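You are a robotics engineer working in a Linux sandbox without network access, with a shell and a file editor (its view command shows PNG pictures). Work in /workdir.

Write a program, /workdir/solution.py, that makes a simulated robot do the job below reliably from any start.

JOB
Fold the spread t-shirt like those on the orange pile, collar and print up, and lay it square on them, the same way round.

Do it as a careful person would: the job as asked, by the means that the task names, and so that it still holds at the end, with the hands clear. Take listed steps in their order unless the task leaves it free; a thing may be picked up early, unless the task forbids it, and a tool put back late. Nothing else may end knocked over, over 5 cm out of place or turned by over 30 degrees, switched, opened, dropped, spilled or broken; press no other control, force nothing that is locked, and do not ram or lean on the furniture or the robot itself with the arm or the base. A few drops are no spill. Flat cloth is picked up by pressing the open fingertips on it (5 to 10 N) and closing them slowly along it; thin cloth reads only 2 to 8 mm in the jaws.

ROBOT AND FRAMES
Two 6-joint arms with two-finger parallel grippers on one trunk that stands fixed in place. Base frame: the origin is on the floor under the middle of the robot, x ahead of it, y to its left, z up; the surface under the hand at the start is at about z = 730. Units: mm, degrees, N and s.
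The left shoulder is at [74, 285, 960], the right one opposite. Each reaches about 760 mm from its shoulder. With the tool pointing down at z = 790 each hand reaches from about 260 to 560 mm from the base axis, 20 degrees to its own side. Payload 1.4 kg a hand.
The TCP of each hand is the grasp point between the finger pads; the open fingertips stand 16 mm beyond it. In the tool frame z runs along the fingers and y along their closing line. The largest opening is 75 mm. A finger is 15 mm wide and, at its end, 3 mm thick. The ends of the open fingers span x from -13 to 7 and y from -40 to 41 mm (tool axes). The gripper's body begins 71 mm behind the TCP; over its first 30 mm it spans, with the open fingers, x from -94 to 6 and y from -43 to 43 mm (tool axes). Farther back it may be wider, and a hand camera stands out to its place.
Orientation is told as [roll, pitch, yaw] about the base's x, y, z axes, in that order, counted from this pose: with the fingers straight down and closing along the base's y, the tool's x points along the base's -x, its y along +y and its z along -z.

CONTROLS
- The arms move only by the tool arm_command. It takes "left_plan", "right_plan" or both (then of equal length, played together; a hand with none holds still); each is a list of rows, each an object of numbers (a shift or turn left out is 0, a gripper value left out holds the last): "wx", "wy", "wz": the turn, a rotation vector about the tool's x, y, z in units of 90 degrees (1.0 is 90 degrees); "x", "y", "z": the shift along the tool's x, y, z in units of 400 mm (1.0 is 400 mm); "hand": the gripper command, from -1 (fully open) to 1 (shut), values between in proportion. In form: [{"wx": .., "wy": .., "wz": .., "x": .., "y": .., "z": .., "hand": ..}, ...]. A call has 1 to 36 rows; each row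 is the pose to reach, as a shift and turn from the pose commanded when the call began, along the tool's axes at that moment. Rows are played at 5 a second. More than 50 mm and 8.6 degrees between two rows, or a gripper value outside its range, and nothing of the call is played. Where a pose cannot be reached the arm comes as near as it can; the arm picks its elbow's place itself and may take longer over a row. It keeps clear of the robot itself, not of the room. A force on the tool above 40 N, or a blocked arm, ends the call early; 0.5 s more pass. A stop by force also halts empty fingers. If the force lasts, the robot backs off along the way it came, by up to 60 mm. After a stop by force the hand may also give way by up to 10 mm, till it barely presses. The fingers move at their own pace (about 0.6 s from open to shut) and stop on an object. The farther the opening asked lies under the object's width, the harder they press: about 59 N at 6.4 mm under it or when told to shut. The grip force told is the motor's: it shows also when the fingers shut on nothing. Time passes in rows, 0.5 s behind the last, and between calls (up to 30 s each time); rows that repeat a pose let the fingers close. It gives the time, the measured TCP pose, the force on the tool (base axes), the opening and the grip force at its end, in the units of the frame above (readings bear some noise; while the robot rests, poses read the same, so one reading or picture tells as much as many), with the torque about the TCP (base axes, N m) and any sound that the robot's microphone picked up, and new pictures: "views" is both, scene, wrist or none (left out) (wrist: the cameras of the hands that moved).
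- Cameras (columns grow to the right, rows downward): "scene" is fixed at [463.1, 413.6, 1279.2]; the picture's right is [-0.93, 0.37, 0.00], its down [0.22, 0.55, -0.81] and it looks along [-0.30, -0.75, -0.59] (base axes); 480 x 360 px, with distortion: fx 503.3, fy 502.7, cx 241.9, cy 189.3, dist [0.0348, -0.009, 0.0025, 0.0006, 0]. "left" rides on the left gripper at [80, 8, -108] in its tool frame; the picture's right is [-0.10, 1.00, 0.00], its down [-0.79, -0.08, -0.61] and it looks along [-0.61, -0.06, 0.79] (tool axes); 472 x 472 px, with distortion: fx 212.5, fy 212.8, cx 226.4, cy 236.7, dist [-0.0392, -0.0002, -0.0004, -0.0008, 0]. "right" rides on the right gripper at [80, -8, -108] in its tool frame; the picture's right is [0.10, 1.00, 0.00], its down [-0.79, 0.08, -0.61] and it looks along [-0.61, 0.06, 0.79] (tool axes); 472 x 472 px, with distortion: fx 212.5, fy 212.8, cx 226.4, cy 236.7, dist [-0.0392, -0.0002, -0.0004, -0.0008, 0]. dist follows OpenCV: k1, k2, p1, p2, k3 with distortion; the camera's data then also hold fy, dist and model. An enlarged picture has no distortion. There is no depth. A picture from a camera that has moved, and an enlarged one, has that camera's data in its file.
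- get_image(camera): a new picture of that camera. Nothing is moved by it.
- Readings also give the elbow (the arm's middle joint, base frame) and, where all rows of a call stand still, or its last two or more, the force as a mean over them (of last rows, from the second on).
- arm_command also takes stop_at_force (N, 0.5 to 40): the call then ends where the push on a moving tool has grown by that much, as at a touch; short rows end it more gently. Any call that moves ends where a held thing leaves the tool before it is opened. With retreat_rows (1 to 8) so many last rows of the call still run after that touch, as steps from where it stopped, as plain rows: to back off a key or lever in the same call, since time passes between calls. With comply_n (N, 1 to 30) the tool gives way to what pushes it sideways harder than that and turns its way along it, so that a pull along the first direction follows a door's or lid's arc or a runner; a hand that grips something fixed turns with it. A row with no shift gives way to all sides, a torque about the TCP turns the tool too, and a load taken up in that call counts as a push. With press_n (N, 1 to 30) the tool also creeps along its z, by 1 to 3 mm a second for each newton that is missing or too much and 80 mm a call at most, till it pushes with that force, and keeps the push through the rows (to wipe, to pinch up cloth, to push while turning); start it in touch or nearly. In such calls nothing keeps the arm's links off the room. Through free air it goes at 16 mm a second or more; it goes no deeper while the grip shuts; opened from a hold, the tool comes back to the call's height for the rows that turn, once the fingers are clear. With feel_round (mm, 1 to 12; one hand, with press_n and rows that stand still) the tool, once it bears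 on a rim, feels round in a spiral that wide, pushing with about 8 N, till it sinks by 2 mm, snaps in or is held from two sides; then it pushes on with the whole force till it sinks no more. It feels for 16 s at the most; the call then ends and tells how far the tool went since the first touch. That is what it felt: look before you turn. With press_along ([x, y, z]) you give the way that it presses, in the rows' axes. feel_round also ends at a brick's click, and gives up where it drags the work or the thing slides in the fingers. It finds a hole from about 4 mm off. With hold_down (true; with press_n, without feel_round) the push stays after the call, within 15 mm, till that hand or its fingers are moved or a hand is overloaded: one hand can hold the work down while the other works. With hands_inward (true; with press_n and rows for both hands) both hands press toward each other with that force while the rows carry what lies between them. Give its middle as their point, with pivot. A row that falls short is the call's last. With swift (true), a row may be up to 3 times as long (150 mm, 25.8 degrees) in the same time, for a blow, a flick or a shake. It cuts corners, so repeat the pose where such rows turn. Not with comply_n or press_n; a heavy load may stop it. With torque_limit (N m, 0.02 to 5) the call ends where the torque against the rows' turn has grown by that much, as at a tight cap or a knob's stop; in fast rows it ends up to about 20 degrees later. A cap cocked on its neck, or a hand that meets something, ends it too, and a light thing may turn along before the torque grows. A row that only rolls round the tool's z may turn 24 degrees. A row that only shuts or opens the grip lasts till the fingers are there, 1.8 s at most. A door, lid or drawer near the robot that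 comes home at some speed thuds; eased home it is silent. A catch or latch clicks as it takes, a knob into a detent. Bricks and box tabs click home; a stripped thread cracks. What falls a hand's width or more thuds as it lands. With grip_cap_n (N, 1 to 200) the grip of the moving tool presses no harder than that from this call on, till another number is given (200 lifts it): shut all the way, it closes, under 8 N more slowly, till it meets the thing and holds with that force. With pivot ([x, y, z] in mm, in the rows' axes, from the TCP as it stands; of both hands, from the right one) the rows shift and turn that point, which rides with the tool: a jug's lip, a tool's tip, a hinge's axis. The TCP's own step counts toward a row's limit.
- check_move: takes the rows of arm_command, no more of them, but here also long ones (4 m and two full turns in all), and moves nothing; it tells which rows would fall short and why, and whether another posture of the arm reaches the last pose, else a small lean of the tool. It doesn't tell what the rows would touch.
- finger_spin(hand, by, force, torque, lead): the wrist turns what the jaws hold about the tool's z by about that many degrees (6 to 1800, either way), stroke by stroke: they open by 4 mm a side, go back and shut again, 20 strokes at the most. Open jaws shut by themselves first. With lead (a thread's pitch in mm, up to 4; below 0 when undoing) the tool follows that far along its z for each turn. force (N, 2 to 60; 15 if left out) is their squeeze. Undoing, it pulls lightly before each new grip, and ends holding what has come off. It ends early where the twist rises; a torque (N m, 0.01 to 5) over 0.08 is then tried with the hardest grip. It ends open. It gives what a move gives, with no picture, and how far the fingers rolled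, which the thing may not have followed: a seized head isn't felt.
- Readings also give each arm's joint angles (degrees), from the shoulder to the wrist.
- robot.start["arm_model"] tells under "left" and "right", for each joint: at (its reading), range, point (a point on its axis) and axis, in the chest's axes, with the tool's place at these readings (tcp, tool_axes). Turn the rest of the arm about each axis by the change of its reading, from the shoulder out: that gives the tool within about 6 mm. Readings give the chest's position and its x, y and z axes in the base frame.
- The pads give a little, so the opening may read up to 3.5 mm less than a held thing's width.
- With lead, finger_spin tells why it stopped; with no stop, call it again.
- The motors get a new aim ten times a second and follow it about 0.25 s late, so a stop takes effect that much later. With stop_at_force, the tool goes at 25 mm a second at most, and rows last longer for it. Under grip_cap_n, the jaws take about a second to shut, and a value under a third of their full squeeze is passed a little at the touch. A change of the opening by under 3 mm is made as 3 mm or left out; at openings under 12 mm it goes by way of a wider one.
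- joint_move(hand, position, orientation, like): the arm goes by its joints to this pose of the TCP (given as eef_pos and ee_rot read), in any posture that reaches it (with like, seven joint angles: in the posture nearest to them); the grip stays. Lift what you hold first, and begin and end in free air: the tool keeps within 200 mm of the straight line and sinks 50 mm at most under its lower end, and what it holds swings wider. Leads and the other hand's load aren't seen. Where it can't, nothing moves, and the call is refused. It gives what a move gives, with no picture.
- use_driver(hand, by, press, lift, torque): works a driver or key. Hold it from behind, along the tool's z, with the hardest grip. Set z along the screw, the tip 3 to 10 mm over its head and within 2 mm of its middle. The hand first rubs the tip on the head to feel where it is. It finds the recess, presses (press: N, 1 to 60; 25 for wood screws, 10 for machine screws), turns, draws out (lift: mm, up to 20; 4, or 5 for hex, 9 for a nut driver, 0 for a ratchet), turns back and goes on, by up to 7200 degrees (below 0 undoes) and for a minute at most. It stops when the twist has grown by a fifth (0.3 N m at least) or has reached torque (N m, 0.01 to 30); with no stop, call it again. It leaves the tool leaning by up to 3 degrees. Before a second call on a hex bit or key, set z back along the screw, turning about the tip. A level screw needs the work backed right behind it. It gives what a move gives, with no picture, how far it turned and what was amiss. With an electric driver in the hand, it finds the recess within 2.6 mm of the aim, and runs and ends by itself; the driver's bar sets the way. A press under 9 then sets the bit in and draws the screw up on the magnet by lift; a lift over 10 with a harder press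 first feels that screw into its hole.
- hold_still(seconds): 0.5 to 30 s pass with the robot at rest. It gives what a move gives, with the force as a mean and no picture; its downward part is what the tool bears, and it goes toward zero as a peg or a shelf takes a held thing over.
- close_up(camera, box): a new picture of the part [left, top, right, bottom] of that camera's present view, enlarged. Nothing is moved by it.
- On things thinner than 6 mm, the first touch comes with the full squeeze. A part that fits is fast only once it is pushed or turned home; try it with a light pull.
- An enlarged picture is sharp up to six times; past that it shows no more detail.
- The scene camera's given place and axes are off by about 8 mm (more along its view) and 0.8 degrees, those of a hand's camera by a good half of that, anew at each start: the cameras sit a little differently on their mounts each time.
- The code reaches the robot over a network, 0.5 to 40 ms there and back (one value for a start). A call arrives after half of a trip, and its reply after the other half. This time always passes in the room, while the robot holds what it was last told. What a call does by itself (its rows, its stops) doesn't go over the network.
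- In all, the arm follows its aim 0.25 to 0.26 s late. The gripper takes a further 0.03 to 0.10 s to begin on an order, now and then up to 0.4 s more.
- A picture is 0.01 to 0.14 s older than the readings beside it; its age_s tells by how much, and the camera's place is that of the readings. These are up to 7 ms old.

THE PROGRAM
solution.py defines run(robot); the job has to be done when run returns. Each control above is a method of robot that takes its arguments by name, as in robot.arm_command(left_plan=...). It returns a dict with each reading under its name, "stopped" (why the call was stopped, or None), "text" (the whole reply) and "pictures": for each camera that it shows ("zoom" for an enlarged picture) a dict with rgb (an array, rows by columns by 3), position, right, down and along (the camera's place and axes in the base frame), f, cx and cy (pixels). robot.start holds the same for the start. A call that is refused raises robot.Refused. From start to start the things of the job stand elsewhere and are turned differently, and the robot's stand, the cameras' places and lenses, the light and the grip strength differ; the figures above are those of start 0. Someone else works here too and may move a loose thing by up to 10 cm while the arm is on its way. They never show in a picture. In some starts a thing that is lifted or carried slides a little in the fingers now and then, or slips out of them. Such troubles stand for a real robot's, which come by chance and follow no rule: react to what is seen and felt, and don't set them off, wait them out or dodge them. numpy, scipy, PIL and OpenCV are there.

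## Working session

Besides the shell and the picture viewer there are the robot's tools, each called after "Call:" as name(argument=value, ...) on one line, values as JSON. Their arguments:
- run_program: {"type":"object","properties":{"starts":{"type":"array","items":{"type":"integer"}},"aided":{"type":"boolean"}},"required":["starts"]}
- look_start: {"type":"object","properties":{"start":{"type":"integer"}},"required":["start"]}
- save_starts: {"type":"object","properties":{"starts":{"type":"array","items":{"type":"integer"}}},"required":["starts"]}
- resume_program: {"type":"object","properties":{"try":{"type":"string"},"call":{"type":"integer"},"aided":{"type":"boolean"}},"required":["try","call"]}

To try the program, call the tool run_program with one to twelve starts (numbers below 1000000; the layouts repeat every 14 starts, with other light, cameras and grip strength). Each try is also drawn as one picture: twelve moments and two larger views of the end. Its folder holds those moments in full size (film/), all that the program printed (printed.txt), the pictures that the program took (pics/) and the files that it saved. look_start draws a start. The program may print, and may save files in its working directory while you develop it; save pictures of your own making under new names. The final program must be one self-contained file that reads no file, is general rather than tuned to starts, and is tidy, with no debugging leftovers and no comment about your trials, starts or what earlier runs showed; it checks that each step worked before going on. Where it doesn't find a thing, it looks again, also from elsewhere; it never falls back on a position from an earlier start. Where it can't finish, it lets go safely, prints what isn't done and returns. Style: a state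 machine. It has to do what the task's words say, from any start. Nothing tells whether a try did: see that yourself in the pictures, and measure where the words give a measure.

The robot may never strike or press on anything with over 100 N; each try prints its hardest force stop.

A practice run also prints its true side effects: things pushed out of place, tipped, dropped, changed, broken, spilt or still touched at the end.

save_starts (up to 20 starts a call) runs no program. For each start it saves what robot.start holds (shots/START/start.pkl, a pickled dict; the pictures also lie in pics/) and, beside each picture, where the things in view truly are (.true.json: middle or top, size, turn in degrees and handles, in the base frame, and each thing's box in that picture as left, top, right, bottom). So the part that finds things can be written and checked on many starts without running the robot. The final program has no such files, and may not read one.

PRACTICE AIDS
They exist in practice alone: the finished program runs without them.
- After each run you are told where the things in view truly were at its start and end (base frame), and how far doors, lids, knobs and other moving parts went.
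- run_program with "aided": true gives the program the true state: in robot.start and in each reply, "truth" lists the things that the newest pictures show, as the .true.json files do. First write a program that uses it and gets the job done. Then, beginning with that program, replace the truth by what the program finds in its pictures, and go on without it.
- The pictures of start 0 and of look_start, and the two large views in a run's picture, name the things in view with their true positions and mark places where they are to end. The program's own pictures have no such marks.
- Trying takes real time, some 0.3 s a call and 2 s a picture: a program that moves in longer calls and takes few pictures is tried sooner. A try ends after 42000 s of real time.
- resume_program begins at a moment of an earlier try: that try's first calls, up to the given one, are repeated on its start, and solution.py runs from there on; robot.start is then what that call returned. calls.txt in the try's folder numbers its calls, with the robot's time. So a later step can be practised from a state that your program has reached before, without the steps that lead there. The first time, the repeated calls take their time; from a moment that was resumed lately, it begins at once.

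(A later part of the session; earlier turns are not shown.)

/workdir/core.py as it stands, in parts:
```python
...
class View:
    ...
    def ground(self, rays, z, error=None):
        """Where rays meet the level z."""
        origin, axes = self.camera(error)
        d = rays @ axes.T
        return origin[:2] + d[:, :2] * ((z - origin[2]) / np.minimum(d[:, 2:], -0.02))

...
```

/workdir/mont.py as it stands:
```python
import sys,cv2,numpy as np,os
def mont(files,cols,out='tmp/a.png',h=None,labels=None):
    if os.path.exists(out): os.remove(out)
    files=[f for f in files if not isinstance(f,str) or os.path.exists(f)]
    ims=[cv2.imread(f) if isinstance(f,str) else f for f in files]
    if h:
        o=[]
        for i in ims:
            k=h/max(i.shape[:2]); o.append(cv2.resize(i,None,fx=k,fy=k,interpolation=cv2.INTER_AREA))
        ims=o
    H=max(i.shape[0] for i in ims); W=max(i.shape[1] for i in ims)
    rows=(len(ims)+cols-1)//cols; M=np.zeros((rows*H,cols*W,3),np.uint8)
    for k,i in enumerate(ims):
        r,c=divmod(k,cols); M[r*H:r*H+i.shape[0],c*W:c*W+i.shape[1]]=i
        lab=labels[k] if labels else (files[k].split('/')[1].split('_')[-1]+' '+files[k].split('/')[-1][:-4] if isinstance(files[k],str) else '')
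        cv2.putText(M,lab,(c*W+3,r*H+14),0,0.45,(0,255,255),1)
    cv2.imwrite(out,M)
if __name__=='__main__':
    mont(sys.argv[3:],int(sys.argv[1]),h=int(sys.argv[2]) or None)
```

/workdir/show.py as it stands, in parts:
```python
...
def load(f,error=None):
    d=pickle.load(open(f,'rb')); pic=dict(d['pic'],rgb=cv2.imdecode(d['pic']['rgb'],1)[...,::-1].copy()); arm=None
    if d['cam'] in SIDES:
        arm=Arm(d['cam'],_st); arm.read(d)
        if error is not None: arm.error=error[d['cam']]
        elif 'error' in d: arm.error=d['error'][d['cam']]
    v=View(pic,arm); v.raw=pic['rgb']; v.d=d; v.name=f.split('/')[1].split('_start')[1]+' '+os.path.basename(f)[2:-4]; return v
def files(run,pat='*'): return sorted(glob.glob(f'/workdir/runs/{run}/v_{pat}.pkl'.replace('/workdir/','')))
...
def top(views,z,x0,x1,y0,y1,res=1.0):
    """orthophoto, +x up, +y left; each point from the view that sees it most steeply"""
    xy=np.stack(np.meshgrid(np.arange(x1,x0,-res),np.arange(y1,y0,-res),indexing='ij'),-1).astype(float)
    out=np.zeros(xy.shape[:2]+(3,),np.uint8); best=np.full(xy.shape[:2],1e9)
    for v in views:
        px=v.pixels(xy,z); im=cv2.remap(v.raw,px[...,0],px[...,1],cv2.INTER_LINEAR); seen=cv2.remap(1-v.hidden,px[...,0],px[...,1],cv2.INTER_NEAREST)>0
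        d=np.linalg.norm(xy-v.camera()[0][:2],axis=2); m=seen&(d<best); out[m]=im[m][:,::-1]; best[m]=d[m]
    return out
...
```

Call:
run_program(starts=[0,1,2,3,4,5,6,7,8], aided=true)

```text
start 0: the program ran to its end; ended at 143 s after 132 calls; force stops 0; side effects: none; picture: runs/009_start0/film.png
truly, at the start (base frame, mm): orange t-shirt middle [420.0, -46.0, 732.0], its own corners (two of the hem, then the upper outer ends) [[610.0, -215.0, 732.0], [639.0, 84.0, 733.0], [342.0, 193.0, 733.0], [297.0, -265.0, 733.0]], the middle of its top edge [241.0, -28.0, 732.0], 100% lying open; folded orange t-shirt middle [312.0, -521.0, 781.0], turned -90.0 degrees; folded orange t-shirt middle [318.0, -523.0, 760.0], turned -89.0 degrees; folded orange t-shirt middle [312.0, -518.0, 740.0], turned -91.0 degrees
truly, at the end (base frame, mm): orange t-shirt middle [286.0, -512.0, 811.0], its own corners (two of the hem, then the upper outer ends) [[291.0, -460.0, 795.0], [354.0, -545.0, 792.0], [425.0, -577.0, 773.0], [264.0, -503.0, 813.0]], the middle of its top edge [385.0, -484.0, 807.0], 28% lying open; folded orange t-shirt middle [312.0, -521.0, 781.0], turned -90.0 degrees; folded orange t-shirt middle [318.0, -523.0, 760.0], turned -89.0 degrees; folded orange t-shirt middle [312.0, -518.0, 740.0], turned -91.0 degrees
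end None t=143 real=2460

start 1: the program ran to its end; ended at 143 s after 135 calls; force stops 0; side effects: none; picture: runs/009_start1/film.png
truly, at the start (base frame, mm): orange t-shirt middle [494.0, 42.0, 732.0], its own corners (two of the hem, then the upper outer ends) [[702.0, -105.0, 732.0], [697.0, 196.0, 732.0], [389.0, 270.0, 733.0], [397.0, -190.0, 733.0]], the middle of its top edge [314.0, 39.0, 732.0], 100% lying open; folded orange t-shirt middle [412.0, -371.0, 781.0], turned -90.0 degrees; folded orange t-shirt middle [418.0, -373.0, 760.0], turned -89.0 degrees; folded orange t-shirt middle [412.0, -368.0, 740.0], turned -91.0 degrees
truly, at the end (base frame, mm): orange t-shirt middle [375.0, -360.0, 813.0], its own corners (two of the hem, then the upper outer ends) [[433.0, -308.0, 801.0], [449.0, -375.0, 800.0], [405.0, -353.0, 834.0], [364.0, -337.0, 810.0]], the middle of its top edge [438.0, -344.0, 794.0], 21% lying open; folded orange t-shirt middle [412.0, -371.0, 781.0], turned -90.0 degrees; folded orange t-shirt middle [418.0, -373.0, 760.0], turned -89.0 degrees; folded orange t-shirt middle [412.0, -368.0, 740.0], turned -91.0 degrees
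end None t=143 real=2447

start 2: the program ran to its end; ended at 160 s after 132 calls; force stops 0; side effects: none; picture: runs/009_start2/film.png
truly, at the start (base frame, mm): orange t-shirt middle [397.0, 90.0, 732.0], its own corners (two of the hem, then the upper outer ends) [[622.0, -29.0, 732.0], [578.0, 269.0, 732.0], [264.0, 303.0, 733.0], [331.0, -152.0, 733.0]], the middle of its top edge [219.0, 64.0, 732.0], 100% lying open; folded orange t-shirt middle [312.0, -321.0, 781.0], turned -90.0 degrees; folded orange t-shirt middle [318.0, -323.0, 760.0], turned -89.0 degrees; folded orange t-shirt middle [312.0, -318.0, 740.0], turned -91.0 degrees
truly, at the end (base frame, mm): orange t-shirt middle [278.0, -294.0, 811.0], its own corners (two of the hem, then the upper outer ends) [[312.0, -256.0, 792.0], [363.0, -336.0, 793.0], [366.0, -251.0, 792.0], [265.0, -245.0, 816.0]], the middle of its top edge [375.0, -243.0, 794.0], 26% lying open; folded orange t-shirt middle [312.0, -321.0, 781.0], turned -90.0 degrees; folded orange t-shirt middle [318.0, -323.0, 760.0], turned -89.0 degrees; folded orange t-shirt middle [312.0, -318.0, 740.0], turned -91.0 degrees
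end None t=160 real=2837

start 3: the program ran to its end; ended at 150 s after 134 calls; force stops 0; side effects: none; picture: runs/009_start3/film.png
truly, at the start (base frame, mm): orange t-shirt middle [526.0, 87.0, 732.0], its own corners (two of the hem, then the upper outer ends) [[709.0, -90.0, 732.0], [750.0, 209.0, 732.0], [458.0, 329.0, 733.0], [395.0, -127.0, 733.0]], the middle of its top edge [348.0, 112.0, 732.0], 100% lying open; folded orange t-shirt middle [412.0, -321.0, 781.0], turned -90.0 degrees; folded orange t-shirt middle [418.0, -323.0, 760.0], turned -89.0 degrees; folded orange t-shirt middle [412.0, -318.0, 740.0], turned -91.0 degrees
truly, at the end (base frame, mm): orange t-shirt middle [375.0, -309.0, 814.0], its own corners (two of the hem, then the upper outer ends) [[370.0, -289.0, 792.0], [441.0, -317.0, 810.0], [400.0, -267.0, 815.0], [408.0, -278.0, 809.0]], the middle of its top edge [488.0, -320.0, 792.0], 22% lying open; folded orange t-shirt middle [412.0, -321.0, 781.0], turned -90.0 degrees; folded orange t-shirt middle [418.0, -323.0, 760.0], turned -89.0 degrees; folded orange t-shirt middle [412.0, -318.0, 740.0], turned -91.0 degrees
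end None t=150 real=2653

start 4: the program ran to its end; ended at 158 s after 137 calls; force stops 0; side effects: none; picture: runs/009_start4/film.png
truly, at the start (base frame, mm): orange t-shirt middle [416.0, -57.0, 732.0], its own corners (two of the hem, then the upper outer ends) [[636.0, -185.0, 732.0], [604.0, 115.0, 733.0], [291.0, 162.0, 733.0], [340.0, -296.0, 733.0]], the middle of its top edge [237.0, -76.0, 732.0], 100% lying open; folded orange t-shirt middle [312.0, -471.0, 781.0], turned -90.0 degrees; folded orange t-shirt middle [318.0, -473.0, 760.0], turned -89.0 degrees; folded orange t-shirt middle [312.0, -468.0, 740.0], turned -91.0 degrees
truly, at the end (base frame, mm): orange t-shirt middle [249.0, -444.0, 813.0], its own corners (two of the hem, then the upper outer ends) [[302.0, -405.0, 792.0], [325.0, -450.0, 793.0], [281.0, -392.0, 821.0], [227.0, -408.0, 818.0]], the middle of its top edge [322.0, -434.0, 792.0], 19% lying open; folded orange t-shirt middle [312.0, -471.0, 781.0], turned -90.0 degrees; folded orange t-shirt middle [312.0, -468.0, 740.0], turned -91.0 degrees
end None t=158 real=2768

start 5: the program ran to its end; ended at 143 s after 141 calls; force stops 0; side effects: none; picture: runs/009_start5/film.png
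truly, at the start (base frame, mm): orange t-shirt middle [509.0, 101.0, 732.0], its own corners (two of the hem, then the upper outer ends) [[728.0, -29.0, 732.0], [699.0, 271.0, 732.0], [386.0, 321.0, 733.0], [431.0, -138.0, 733.0]], the middle of its top edge [330.0, 84.0, 732.0], 100% lying open; folded orange t-shirt middle [412.0, -371.0, 781.0], turned -90.0 degrees; folded orange t-shirt middle [418.0, -373.0, 760.0], turned -89.0 degrees; folded orange t-shirt middle [412.0, -368.0, 740.0], turned -91.0 degrees
truly, at the end (base frame, mm): orange t-shirt middle [369.0, -343.0, 811.0], its own corners (two of the hem, then the upper outer ends) [[388.0, -262.0, 778.0], [481.0, -382.0, 807.0], [391.0, -277.0, 815.0], [356.0, -305.0, 824.0]], the middle of its top edge [462.0, -289.0, 794.0], 23% lying open; folded orange t-shirt middle [412.0, -371.0, 781.0], turned -90.0 degrees; folded orange t-shirt middle [418.0, -373.0, 760.0], turned -89.0 degrees; folded orange t-shirt middle [412.0, -368.0, 740.0], turned -91.0 degrees
end None t=143 real=2819

start 6: the program ran to its end; ended at 160 s after 148 calls; force stops 0; side effects: none; picture: runs/009_start6/film.png
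truly, at the start (base frame, mm): orange t-shirt middle [501.0, 123.0, 732.0], its own corners (two of the hem, then the upper outer ends) [[678.0, -60.0, 732.0], [729.0, 237.0, 732.0], [440.0, 366.0, 733.0], [363.0, -87.0, 733.0]], the middle of its top edge [324.0, 153.0, 732.0], 100% lying open; folded orange t-shirt middle [412.0, -321.0, 781.0], turned -90.0 degrees; folded orange t-shirt middle [418.0, -323.0, 760.0], turned -89.0 degrees; folded orange t-shirt middle [412.0, -318.0, 740.0], turned -91.0 degrees
truly, at the end (base frame, mm): orange t-shirt middle [347.0, -294.0, 812.0], its own corners (two of the hem, then the upper outer ends) [[313.0, -289.0, 778.0], [435.0, -280.0, 797.0], [371.0, -238.0, 805.0], [342.0, -243.0, 807.0]], the middle of its top edge [455.0, -254.0, 797.0], 21% lying open; folded orange t-shirt middle [412.0, -321.0, 781.0], turned -90.0 degrees; folded orange t-shirt middle [418.0, -323.0, 760.0], turned -89.0 degrees; folded orange t-shirt middle [412.0, -318.0, 740.0], turned -91.0 degrees
end None t=160 real=2703

start 7: the program ran to its end; ended at 143 s after 138 calls; force stops 0; side effects: tee is still touched; picture: runs/009_start7/film.png
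truly, at the start (base frame, mm): orange t-shirt middle [429.0, 78.0, 732.0], its own corners (two of the hem, then the upper outer ends) [[627.0, -81.0, 732.0], [641.0, 219.0, 732.0], [338.0, 312.0, 733.0], [318.0, -148.0, 733.0]], the middle of its top edge [249.0, 86.0, 732.0], 100% lying open; folded orange t-shirt middle [312.0, -371.0, 781.0], turned -90.0 degrees; folded orange t-shirt middle [318.0, -373.0, 760.0], turned -89.0 degrees; folded orange t-shirt middle [312.0, -368.0, 740.0], turned -91.0 degrees
truly, at the end (base frame, mm): orange t-shirt middle [240.0, -340.0, 812.0], its own corners (two of the hem, then the upper outer ends) [[292.0, -283.0, 794.0], [321.0, -325.0, 792.0], [258.0, -285.0, 823.0], [212.0, -299.0, 814.0]], the middle of its top edge [342.0, -320.0, 816.0], 20% lying open; folded orange t-shirt middle [312.0, -371.0, 781.0], turned -90.0 degrees; folded orange t-shirt middle [318.0, -373.0, 760.0], turned -89.0 degrees; folded orange t-shirt middle [312.0, -368.0, 740.0], turned -91.0 degrees
end None t=143 real=2631

start 8: the program ran to its end; ended at 144 s after 139 calls; force stops 0; side effects: none; picture: runs/009_start8/film.png
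truly, at the start (base frame, mm): orange t-shirt middle [467.0, -4.0, 732.0], its own corners (two of the hem, then the upper outer ends) [[635.0, -195.0, 732.0], [700.0, 99.0, 732.0], [418.0, 242.0, 733.0], [319.0, -207.0, 733.0]], the middle of its top edge [291.0, 35.0, 732.0], 100% lying open; folded orange t-shirt middle [362.0, -421.0, 781.0], turned -90.0 degrees; folded orange t-shirt middle [368.0, -423.0, 760.0], turned -89.0 degrees; folded orange t-shirt middle [362.0, -418.0, 740.0], turned -91.0 degrees
truly, at the end (base frame, mm): orange t-shirt middle [325.0, -395.0, 807.0], its own corners (two of the hem, then the upper outer ends) [[295.0, -335.0, 784.0], [403.0, -370.0, 794.0], [476.0, -467.0, 758.0], [269.0, -362.0, 814.0]], the middle of its top edge [418.0, -347.0, 794.0], 30% lying open; folded orange t-shirt middle [362.0, -421.0, 781.0], turned -90.0 degrees; folded orange t-shirt middle [368.0, -423.0, 760.0], turned -89.0 degrees; folded orange t-shirt middle [362.0, -418.0, 740.0], turned -91.0 degrees
end None t=144 real=2617
```

```bash
cd /workdir && cat > stage.py <<'E'
# stage.py RUN STATE [res] [starts]: overhead picture from the overview taken in STATE
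from show import *
import re
run,state=sys.argv[1:3]; res=float(sys.argv[3]) if len(sys.argv)>3 else 1.3
ims=[];lab=[]
for d in sorted(glob.glob(f'runs/{run}_start*'),key=lambda d:int(d.split('start')[1])):
    if len(sys.argv)>4 and d.split('start')[1] not in sys.argv[4:]: continue
    fs=files(d[5:],'*_'+state+'_*')
    if not fs: continue
    if state=='inspect':
        v=load([f for f in fs if 'right' in f][0]); T=[t for t in v.d.get('truth',[]) if 'size' in t]
        pc=np.array(T[0]['centre'][:2]) if T else v.ground(np.array([[0,-.45,1]]),800)[0]
        im=top([v],805,pc[0]-160,pc[0]+150,pc[1]-150,pc[1]+150,res)
        c=pc+[-8,-4]; cv2.rectangle(im,(int((pc[1]+150-c[1]-84)/res),int((pc[0]+150-c[0]-94)/res)),(int((pc[1]+150-c[1]+84)/res),int((pc[0]+150-c[0]+94)/res)),(255,255,0))
    else:
        k=[i for i in range(len(fs)-2) if 'left' in fs[i] and 'right' in fs[i+1] and 'scene' in fs[i+2]]
        k=k[-1] if state=='shift' else k[0]
        vs=[load(f) for f in fs[k:k+2]]
        box={'shift':(180,740,-230,400),'side':(220,640,-200,320),'halve':(330,640,-200,320),'carry':(350,640,-200,130)}[state]
        im=top(vs,738,*box,res)
    ims.append(im); lab.append(d.split('start')[1])
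mont(ims,max(1,min(len(ims),1300//ims[0].shape[1])),labels=lab)
E
python stage.py 009 side 1.25; cp tmp/a.png tmp/b.png; python stage.py 009 halve 1.25; for s in 0 1 2 3 4 5 6 7 8; do echo $s $(grep -E "variant|> flipped|> strip|> bundle" runs/009_start$s/log.txt | tr -d '\n' | tr -s ' '); done
```

```text
0 variant ((372.0, 122.0, 36.0), (370.0, 44.0), (18.0, 60.0)) > flipped [ 547.4 -138.1 94.9 69.3 93.8] [0.8 0.8 0.7] > strip [ 536.4 -140.7 92.8 67.7 82.8 81.3 73.1] [0.9 0.8 1. ] > bundle [ 520.3 -135. 87.9 192.4 154.4 742.9] [0.8 0.8 1. ]
1 variant ((372.0, 135.0, 50.0), (370.0, 44.0), (30.0, 50.0)) > flipped [ 537.3 -147.1 91.9 67.4 80.9] [0.8 0.8 0.8] > strip [ 532.7 -150.8 91. 69.8 74.3 96.6 84. ] [1. 0.9 0.9] > bundle [ 516.9 -137.9 89.7 186.2 175.8 742.1] [0.8 1. 0.9]
2 variant ((345.0, 118.0, 44.0), (370.0, 44.0), (15.0, 74.0)) > flipped [ 524.7 -150.4 90.3 74. 86.7] [0.9 0.8 0.8] > strip [ 519.9 -151.5 92.5 78.8 87.1 51. 67.1] [1. 1. 0.] > bundle [ 534.2 -135.4 92.6 190.1 145.3 743.3] [0.9 0.8 1. ]
3 variant ((372.0, 122.0, 36.0), (382.0, 60.0), (30.0, 50.0)) > flipped [ 545.4 -139.3 92.9 71.1 78.9] [0.8 0.8 0.7] > strip [ 535.5 -137.8 92.2 77.7 74.1 84.8 76.9] [0.9 0.9 0.8] > bundle [ 529.3 -132.6 90.3 183.5 168.4 741.8] [0.7 0.8 0.6]
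4 variant ((372.0, 135.0, 50.0), (382.0, 60.0), (15.0, 74.0)) > flipped [ 555.8 -134.5 95.4 60.3 92.9] [0.8 0.8 0.7] > strip [ 546.1 -140.3 94.1 55.2 78.4 84.1 62.9] [0.9 0.9 1. ] > bundle [ 534.2 -153.2 91.5 202.6 151.1 742.8] [0.9 0.8 0. ]
5 variant ((345.0, 118.0, 44.0), (382.0, 60.0), (18.0, 60.0)) > flipped [ 526.4 -138.4 89.8 83.8 82.5] [0.8 0.7 0.8] > strip [ 506.9 -137.8 90.5 90.5 81.4 47. 51.7] [0.8 0.9 0.9] > bundle [ 514.9 -135.6 86.7 191. 141.1 743.7] [0.6 0.7 0.8]
6 variant ((372.0, 122.0, 36.0), (362.0, 60.0), (15.0, 74.0)) > flipped [ 537.7 -135.3 92.1 76.9 82.3] [0.8 0.7 0.9] > strip [ 525.9 -135.5 92. 90.1 81.1 69.7 61.4] [1. 1. 1.] > bundle [ 523.4 -143.8 84. 190.1 152.3 742.1] [1. 0.9 0.9]
7 variant ((372.0, 135.0, 50.0), (362.0, 60.0), (18.0, 60.0)) > flipped [ 529.5 -151.6 89.5 72.7 81.7] [0.8 0.8 0.8] > strip [ 525.8 -155.8 89.9 73.5 80.8 79.1 70.7] [1. 1. 1.] > bundle [ 518.8 -143.2 86.2 182.7 157.9 742.1] [0.9 0.9 0.8]
8 variant ((345.0, 118.0, 44.0), (362.0, 60.0), (30.0, 50.0)) > flipped [ 533.4 -144.8 90.3 77.4 81. ] [0.8 0.8 0.8] > strip [ 532.2 -147.7 91.4 76.8 80.4 65.4 68.5] [0.9 0.9 1. ] > bundle [ 520.6 -140. 87. 182.4 144.6 741.9] [0.8 0.9 0.9]
```

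View /workdir/tmp/b.png

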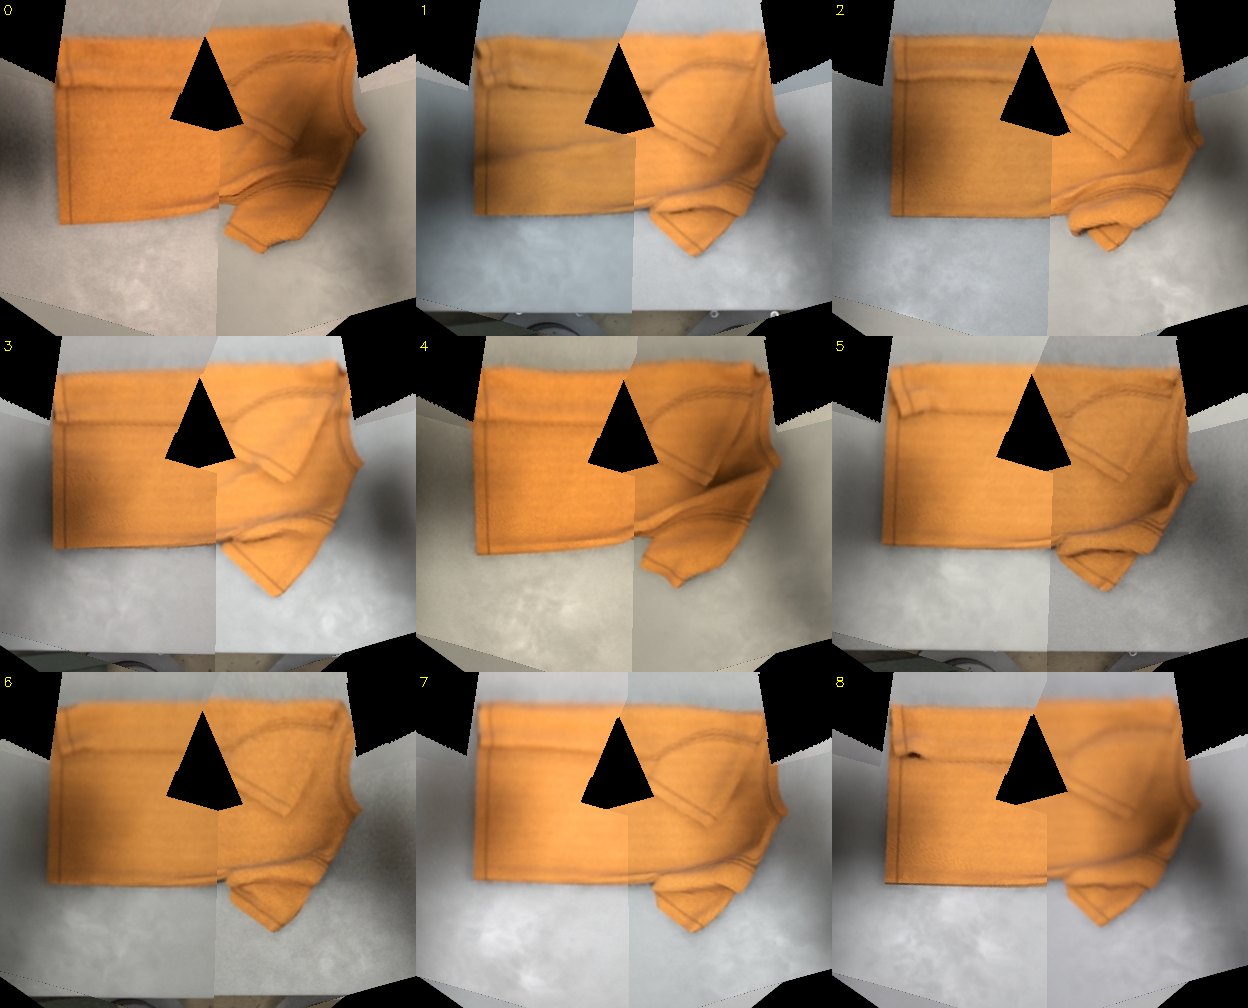

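View /workdir/tmp/a.png

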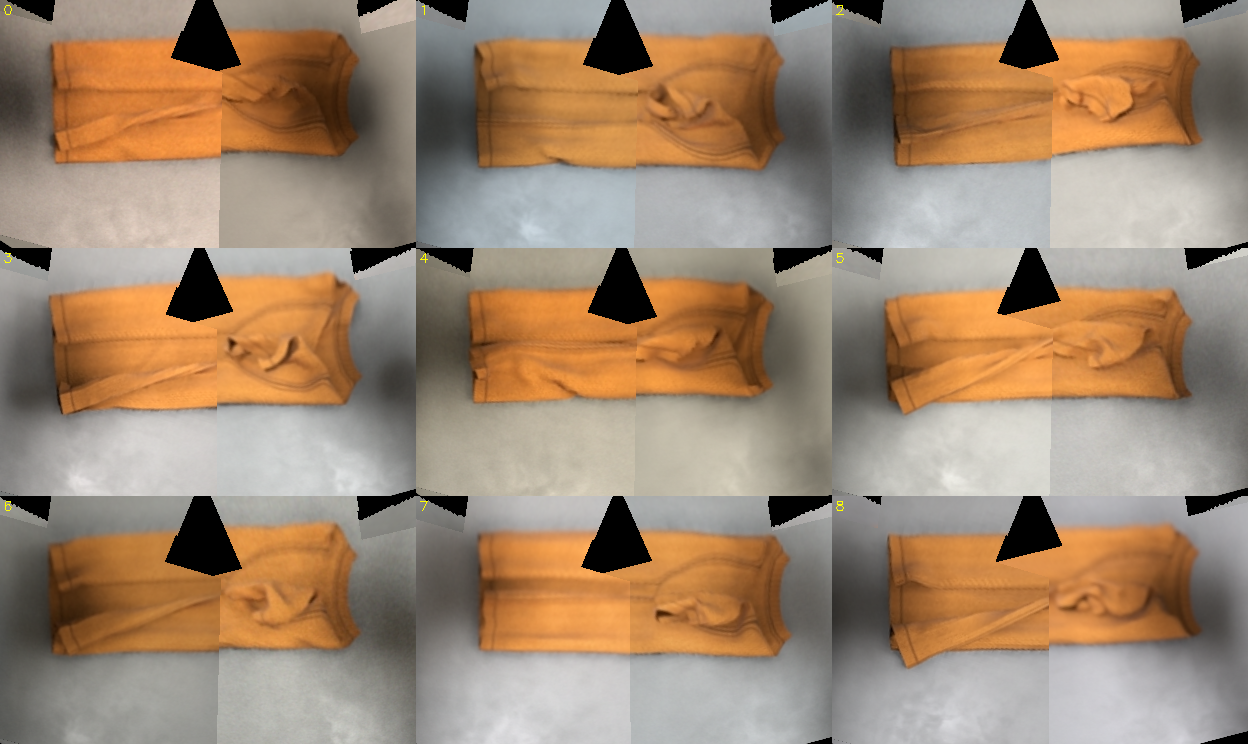

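```bash
cd /workdir && python stage.py 009 carry 1.3; cp tmp/a.png tmp/b.png; python stage.py 009 inspect 1.2; python -c "
import cv2,numpy as np
a=cv2.imread('tmp/b.png');b=cv2.imread('tmp/a.png');w=max(a.shape[1],b.shape[1])
cv2.imwrite('tmp/a.png',np.vstack([np.pad(i,((0,0),(0,w-i.shape[1]),(0,0))) for i in (a,b)]))"; sed -n '/== flip/,/== side/p' runs/009_start7/log.txt | grep -v " pic " | uniq | cut -c1-200
```

```text
== flip after call 30
  #31 t30.7 r311 l tip[612,301,820] err[0,0,-1] told[-1,6,-12] F[0,0,1] op 74.5/0 | r tip[330,161,816] err[-5,0,-5] told[3,-2,-3] F[-4,-6,0] op 74.9/0 
      truth [483.0, 138.0, 732.0] 752.0 1.0 neck [323.0, 59.0, 732.0] [[729.0, 106.0], [604.0, 356.0], [296.0, 301.0], [496.0, -112.0]]
  > hover left [326.8  59.5  26.3] [0.9] [8.2 0.4]
  > hover right [320.4  56.9  26.8] [1.] [-0.7  1.1]
  #34 t32.1 r317 l tip[614,303,773] err[-5,1,-9] told[4,3,-3] F[-6,0,0] op 49.7/0 | r tip[332,162,775] err[-2,1,-6] told[2,-4,-9] F[1,0,1] op 50.0/0 
      truth [483.0, 138.0, 732.0] 752.0 1.0 neck [323.0, 59.0, 732.0] [[729.0, 106.0], [604.0, 356.0], [296.0, 301.0], [496.0, -112.0]]
  #35 t32.8 r319 l tip[620,302,765] err[0,1,4] told[-5,2,-19] F[1,0,2] op 49.7/0 | r tip[333,164,762] err[-1,2,2] told[3,-8,-17] F[0,2,1] op 50.0/0 
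      truth [483.0, 138.0, 732.0] 752.0 1.0 neck [323.0, 59.0, 732.0] [[729.0, 106.0], [604.0, 356.0], [296.0, 301.0], [496.0, -112.0]]
  #36 t33.6 r321 l tip[619,302,751] err[0,1,2] told[-5,1,-17] F[1,0,2] op 49.7/0 | r tip[336,163,749] err[1,1,1] told[2,-8,-17] F[0,1,2] op 50.0/0 
      truth [483.0, 138.0, 732.0] 752.0 1.0 neck [323.0, 59.0, 732.0] [[729.0, 106.0], [604.0, 356.0], [296.0, 301.0], [496.0, -112.0]]
  #37 t34.5 r348 l tip[623,302,740] err[4,1,8] told[-9,1,-23] F[0,1,4] op 49.7/0 | r tip[336,163,736] err[1,2,5] told[1,-9,-20] F[0,0,7] op 50.0/0 
      truth [483.0, 138.0, 732.0] 752.0 1.0 neck [323.0, 59.0, 732.0] [[729.0, 106.0], [605.0, 356.0], [294.0, 300.0], [496.0, -112.0]]
  #38 t35.2 r391 l tip[626,303,740] err[6,1,8] told[-12,0,-30] F[-1,-1,7] op 49.7/0 | r tip[336,163,736] err[1,2,5] told[1,-9,-23] F[0,1,7] op 50.0/0 
      truth [484.0, 138.0, 732.0] 752.0 1.0 neck [323.0, 59.0, 732.0] [[730.0, 104.0], [608.0, 356.0], [294.0, 300.0], [496.0, -112.0]]
  #39 t36.0 r430 l tip[628,303,740] err[8,1,8] told[-13,1,-33] F[-2,0,7] op 49.7/0 | r tip[337,164,736] err[2,3,5] told[0,-10,-25] F[-2,-1,5] op 50.0/0 
      truth [485.0, 138.0, 732.0] 751.0 1.0 neck [323.0, 60.0, 732.0] [[731.0, 102.0], [609.0, 356.0], [296.0, 301.0], [496.0, -112.0]]
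  #40 t36.7 r452 l tip[629,303,740] err[9,1,8] told[-14,0,-35] F[-2,0,7] op 49.7/0 | r tip[338,166,735] err[3,4,4] told[-1,-12,-31] F[-1,-2,7] op 50.0/0 
      truth [486.0, 138.0, 732.0] 751.0 1.0 neck [324.0, 62.0, 732.0] [[732.0, 100.0], [611.0, 356.0], [298.0, 303.0], [495.0, -112.0]]
  #41 t37.4 r475 l tip[630,303,740] err[10,1,7] told[-15,0,-38] F[-1,0,8] op 49.7/0 | r tip[339,166,735] err[4,4,4] told[-1,-12,-34] F[-2,-2,8] op 50.0/0 
      truth [487.0, 139.0, 732.0] 750.0 1.0 neck [324.0, 62.0, 732.0] [[733.0, 99.0], [612.0, 356.0], [299.0, 303.0], [495.0, -112.0]]
      truth [487.0, 139.0, 732.0] 750.0 1.0 neck [324.0, 62.0, 732.0] [[733.0, 98.0], [612.0, 356.0], [299.0, 303.0], [495.0, -112.0]]
  #44 t45.2 r716 l tip[635,304,740] err[14,3,2] told[-20,-1,-38] F[-3,0,9] op 4.3/51 | r tip[345,172,736] err[10,9,-1] told[-7,-17,-33] F[-2,-4,8] op 4.0/51 
      truth [486.0, 150.0, 733.0] 754.0 0.94 neck [318.0, 89.0, 732.0] [[730.0, 105.0], [627.0, 331.0], [306.0, 288.0], [481.0, -92.0]]
  #45 t45.9 r739 l tip[635,304,740] err[14,3,2] told[-20,-1,-38] F[-3,0,8] op 4.3/51 | r tip[345,172,736] err[10,9,-1] told[-8,-17,-33] F[-2,-3,9] op 4.0/51 
      truth [486.0, 150.0, 733.0] 754.0 0.94 neck [318.0, 89.0, 732.0] [[730.0, 105.0], [627.0, 331.0], [306.0, 288.0], [481.0, -92.0]]
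  #48 t47.3 r785 l tip[634,309,783] err[-2,3,-6] told[5,-1,22] F[0,-1,-2] op 4.3/51 | r tip[349,168,785] err[4,-3,-5] told[0,4,19] F[0,-1,-2] op 4.0/51 
      truth [485.0, 154.0, 744.0] 795.0 0.85 neck [315.0, 98.0, 741.0] [[726.0, 114.0], [637.0, 310.0], [317.0, 267.0], [477.0, -82.0]]
  #49 t52.5 r925 l tip[231,233,1090] err[-4,-3,0] told[-3,-1,-3] F[2,1,1] op 4.0/51 | r tip[235,-88,1091] err[0,-2,1] told[-3,-6,-2] F[2,1,1] op 4.0/51 
      truth [219.0, 43.0, 995.0] 1106.0 0.12 neck [215.0, -134.0, 1026.0] [[222.0, 245.0], [221.0, 238.0], [208.0, -56.0], [230.0, -53.0]]
      truth [219.0, 43.0, 995.0] 1106.0 0.12 neck [214.0, -134.0, 1026.0] [[224.0, 245.0], [221.0, 238.0], [209.0, -56.0], [231.0, -54.0]]
  #51 t57.2 r1035 l tip[581,235,748] err[3,-1,0] told[-1,6,-7] F[-7,0,0] op 4.0/51 | r tip[575,-87,745] err[-3,-1,-3] told[7,-5,-8] F[-7,-2,1] op 3.6/51 
      truth [484.0, 39.0, 737.0] 763.0 0.69 neck [503.0, -140.0, 732.0] [[380.0, 247.0], [546.0, 233.0], [445.0, -60.0], [317.0, -38.0]]
      truth [484.0, 39.0, 737.0] 763.0 0.7 neck [504.0, -140.0, 732.0] [[380.0, 247.0], [546.0, 233.0], [446.0, -60.0], [317.0, -38.0]]
      truth [484.0, 39.0, 737.0] 763.0 0.7 neck [505.0, -139.0, 732.0] [[380.0, 246.0], [547.0, 234.0], [446.0, -60.0], [317.0, -38.0]]
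      truth [485.0, 40.0, 737.0] 763.0 0.69 neck [505.0, -139.0, 732.0] [[380.0, 246.0], [547.0, 234.0], [447.0, -60.0], [317.0, -38.0]]
  #55 t58.7 r1070 l tip[582,237,749] err[4,1,1] told[-2,4,-8] F[-3,0,0] op 45.4/0 | r tip[580,-88,746] err[2,-2,-2] told[2,-4,-9] F[-5,-2,1] op 45.0/0 
      truth [485.0, 39.0, 736.0] 757.0 0.72 neck [505.0, -139.0, 732.0] [[380.0, 246.0], [541.0, 236.0], [446.0, -59.0], [317.0, -38.0]]
  #56 t60.3 r1101 l tip[574,237,850] err[-3,1,-8] told[2,3,18] F[0,-1,-1] op 45.4/0 | r tip[577,-89,849] err[-1,-3,-9] told[-1,-3,15] F[1,1,-1] op 45.0/0 
      truth [486.0, 39.0, 735.0] 757.0 0.73 neck [506.0, -139.0, 732.0] [[380.0, 246.0], [541.0, 236.0], [446.0, -59.0], [317.0, -38.0]]
== side after call 56
```

View /workdir/tmp/a.png

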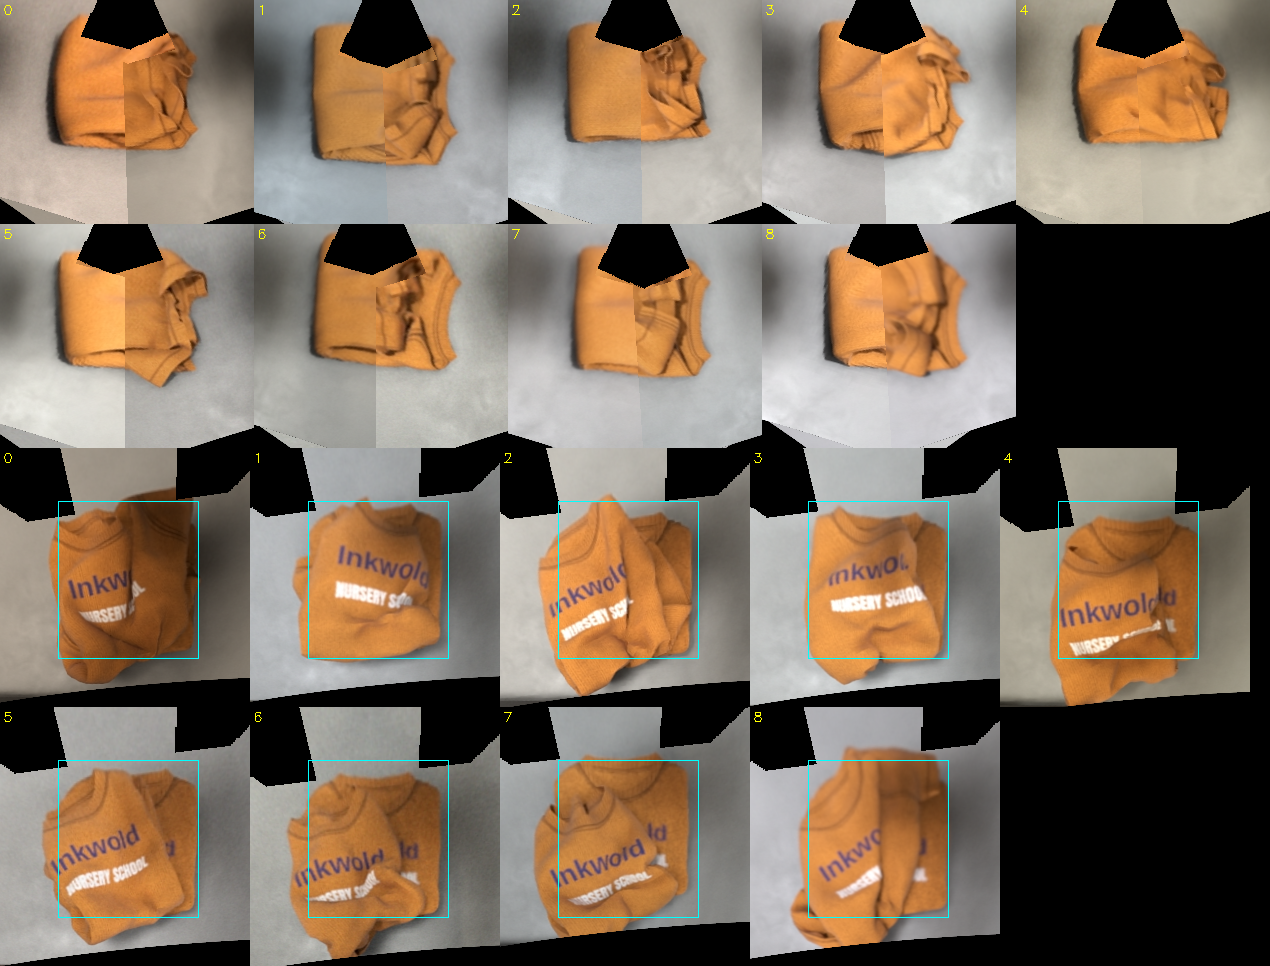

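```bash
cd /workdir && ls runs/009_start1/v_*carry* | xargs -n1 basename | tr '\n' ' '; python - <<'E'
from show import *
ims=[];lab=[]
for s in (1,7,2):
    fs=files(f'009_start{s}','*carry*')[-7:]
    for f in (fs[1],fs[2],fs[3],fs[4],fs[6]):
        v=load(f); im=v.raw[...,::-1]
        if v.arm: im=im[40:340,80:380]
        ims.append(im); lab.append(v.name)
mont(ims,5,h=300,labels=lab)
E
sed -n '/== carry/,/== insp/p' runs/009_start1/log.txt | grep -v " pic " | uniq | cut -c1-170 | tail -32 | awk '!/truth/ || NR>16'
```

```text
v_048_carry_right.pkl v_049_carry_right.pkl v_050_carry_left.pkl v_051_carry_right.pkl v_052_carry_scene.pkl v_053_carry_right.pkl v_054_carry_right.pkl v_055_carry_right.pkl v_056_carry_scene.pkl v_057_carry_right.pkl v_058_carry_right.pkl v_059_carry_scene.pkl   > hover right [ 514.1 -133.3   88.2] [0.7] [1.3 4.5]
  #111 t116.3 r1779 r tip[516,25,779] err[-3,2,-6] told[1,-2,-7] F[2,1,0] op 49.6/0 
  #112 t117.0 r1785 r tip[517,23,766] err[-2,0,2] told[0,-4,-17] F[0,1,2] op 49.6/0 
  #113 t117.7 r1800 r tip[518,23,754] err[-1,1,1] told[-1,-6,-16] F[0,0,2] op 49.6/0 
  #114 t118.7 r1824 r tip[521,25,746] err[2,2,11] told[-4,-9,-26] F[0,1,6] op 49.6/0 
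  #115 t119.4 r1845 r tip[522,26,746] err[3,3,10] told[-5,-9,-30] F[0,0,5] op 49.6/0 
  #116 t120.1 r1866 r tip[524,26,745] err[4,3,9] told[-6,-9,-35] F[-3,0,7] op 49.6/0 
  #117 t120.8 r1886 r tip[525,26,744] err[6,3,9] told[-7,-10,-37] F[-4,-1,8] op 49.6/0 
  #119 t123.4 r1985 r tip[532,26,743] err[13,3,2] told[-14,-10,-35] F[-2,-3,8] op 4.5/59 
      truth [513.0, -22.0, 743.0] 786.0 0.23 neck [512.0, -111.0, 732.0] [[477.0, -117.0], [520.0, -102.0], [449.0, -33.0], [494.0, -19.0]]
  #120 t124.2 r2010 r tip[532,26,743] err[13,3,2] told[-14,-10,-35] F[-3,-2,7] op 4.5/59 
      truth [513.0, -22.0, 743.0] 786.0 0.23 neck [512.0, -111.0, 732.0] [[477.0, -117.0], [520.0, -102.0], [449.0, -33.0], [494.0, -19.0]]
  #122 t130.1 r2197 r tip[529,-374,1001] err[-2,-1,-5] told[2,0,11] F[4,-1,0] op 4.0/59 
      truth [524.0, -361.0, 938.0] 1018.0 0.13 neck [492.0, -349.0, 854.0] [[489.0, -327.0], [500.0, -375.0], [551.0, -332.0], [509.0, -346.0]]
      truth [524.0, -362.0, 938.0] 1018.0 0.13 neck [492.0, -349.0, 854.0] [[490.0, -327.0], [500.0, -376.0], [551.0, -333.0], [509.0, -346.0]]
      truth [524.0, -362.0, 938.0] 1018.0 0.13 neck [493.0, -350.0, 854.0] [[492.0, -329.0], [499.0, -376.0], [552.0, -334.0], [510.0, -346.0]]
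  #125 t133.7 r2317 r tip[331,-376,814] err[5,-1,4] told[-6,-3,-2] F[4,0,1] op 4.0/58 
      truth [373.0, -360.0, 813.0] 856.0 0.2 neck [432.0, -343.0, 800.0] [[434.0, -308.0], [444.0, -374.0], [396.0, -354.0], [361.0, -338.0]]
  #126 t134.4 r2347 r tip[331,-377,813] err[5,-1,3] told[-8,-2,-4] F[1,0,2] op 4.0/59 
      truth [372.0, -360.0, 813.0] 856.0 0.2 neck [431.0, -343.0, 800.0] [[434.0, -308.0], [444.0, -374.0], [396.0, -354.0], [361.0, -339.0]]
  #129 t135.4 r2386 r tip[329,-377,812] err[3,-2,2] told[-6,-1,-3] F[1,0,2] op 45.3/0 
      truth [378.0, -360.0, 813.0] 858.0 0.2 neck [438.0, -344.0, 795.0] [[433.0, -308.0], [449.0, -375.0], [405.0, -354.0], [365.0, -337.0]]
  #130 t136.9 r2425 r tip[321,-378,921] err[5,-3,1] told[-5,-1,8] F[0,1,-1] op 45.3/0 
      truth [375.0, -360.0, 813.0] 850.0 0.21 neck [438.0, -344.0, 794.0] [[433.0, -308.0], [449.0, -375.0], [405.0, -353.0], [364.0, -337.0]]
== inspect after call 130
```

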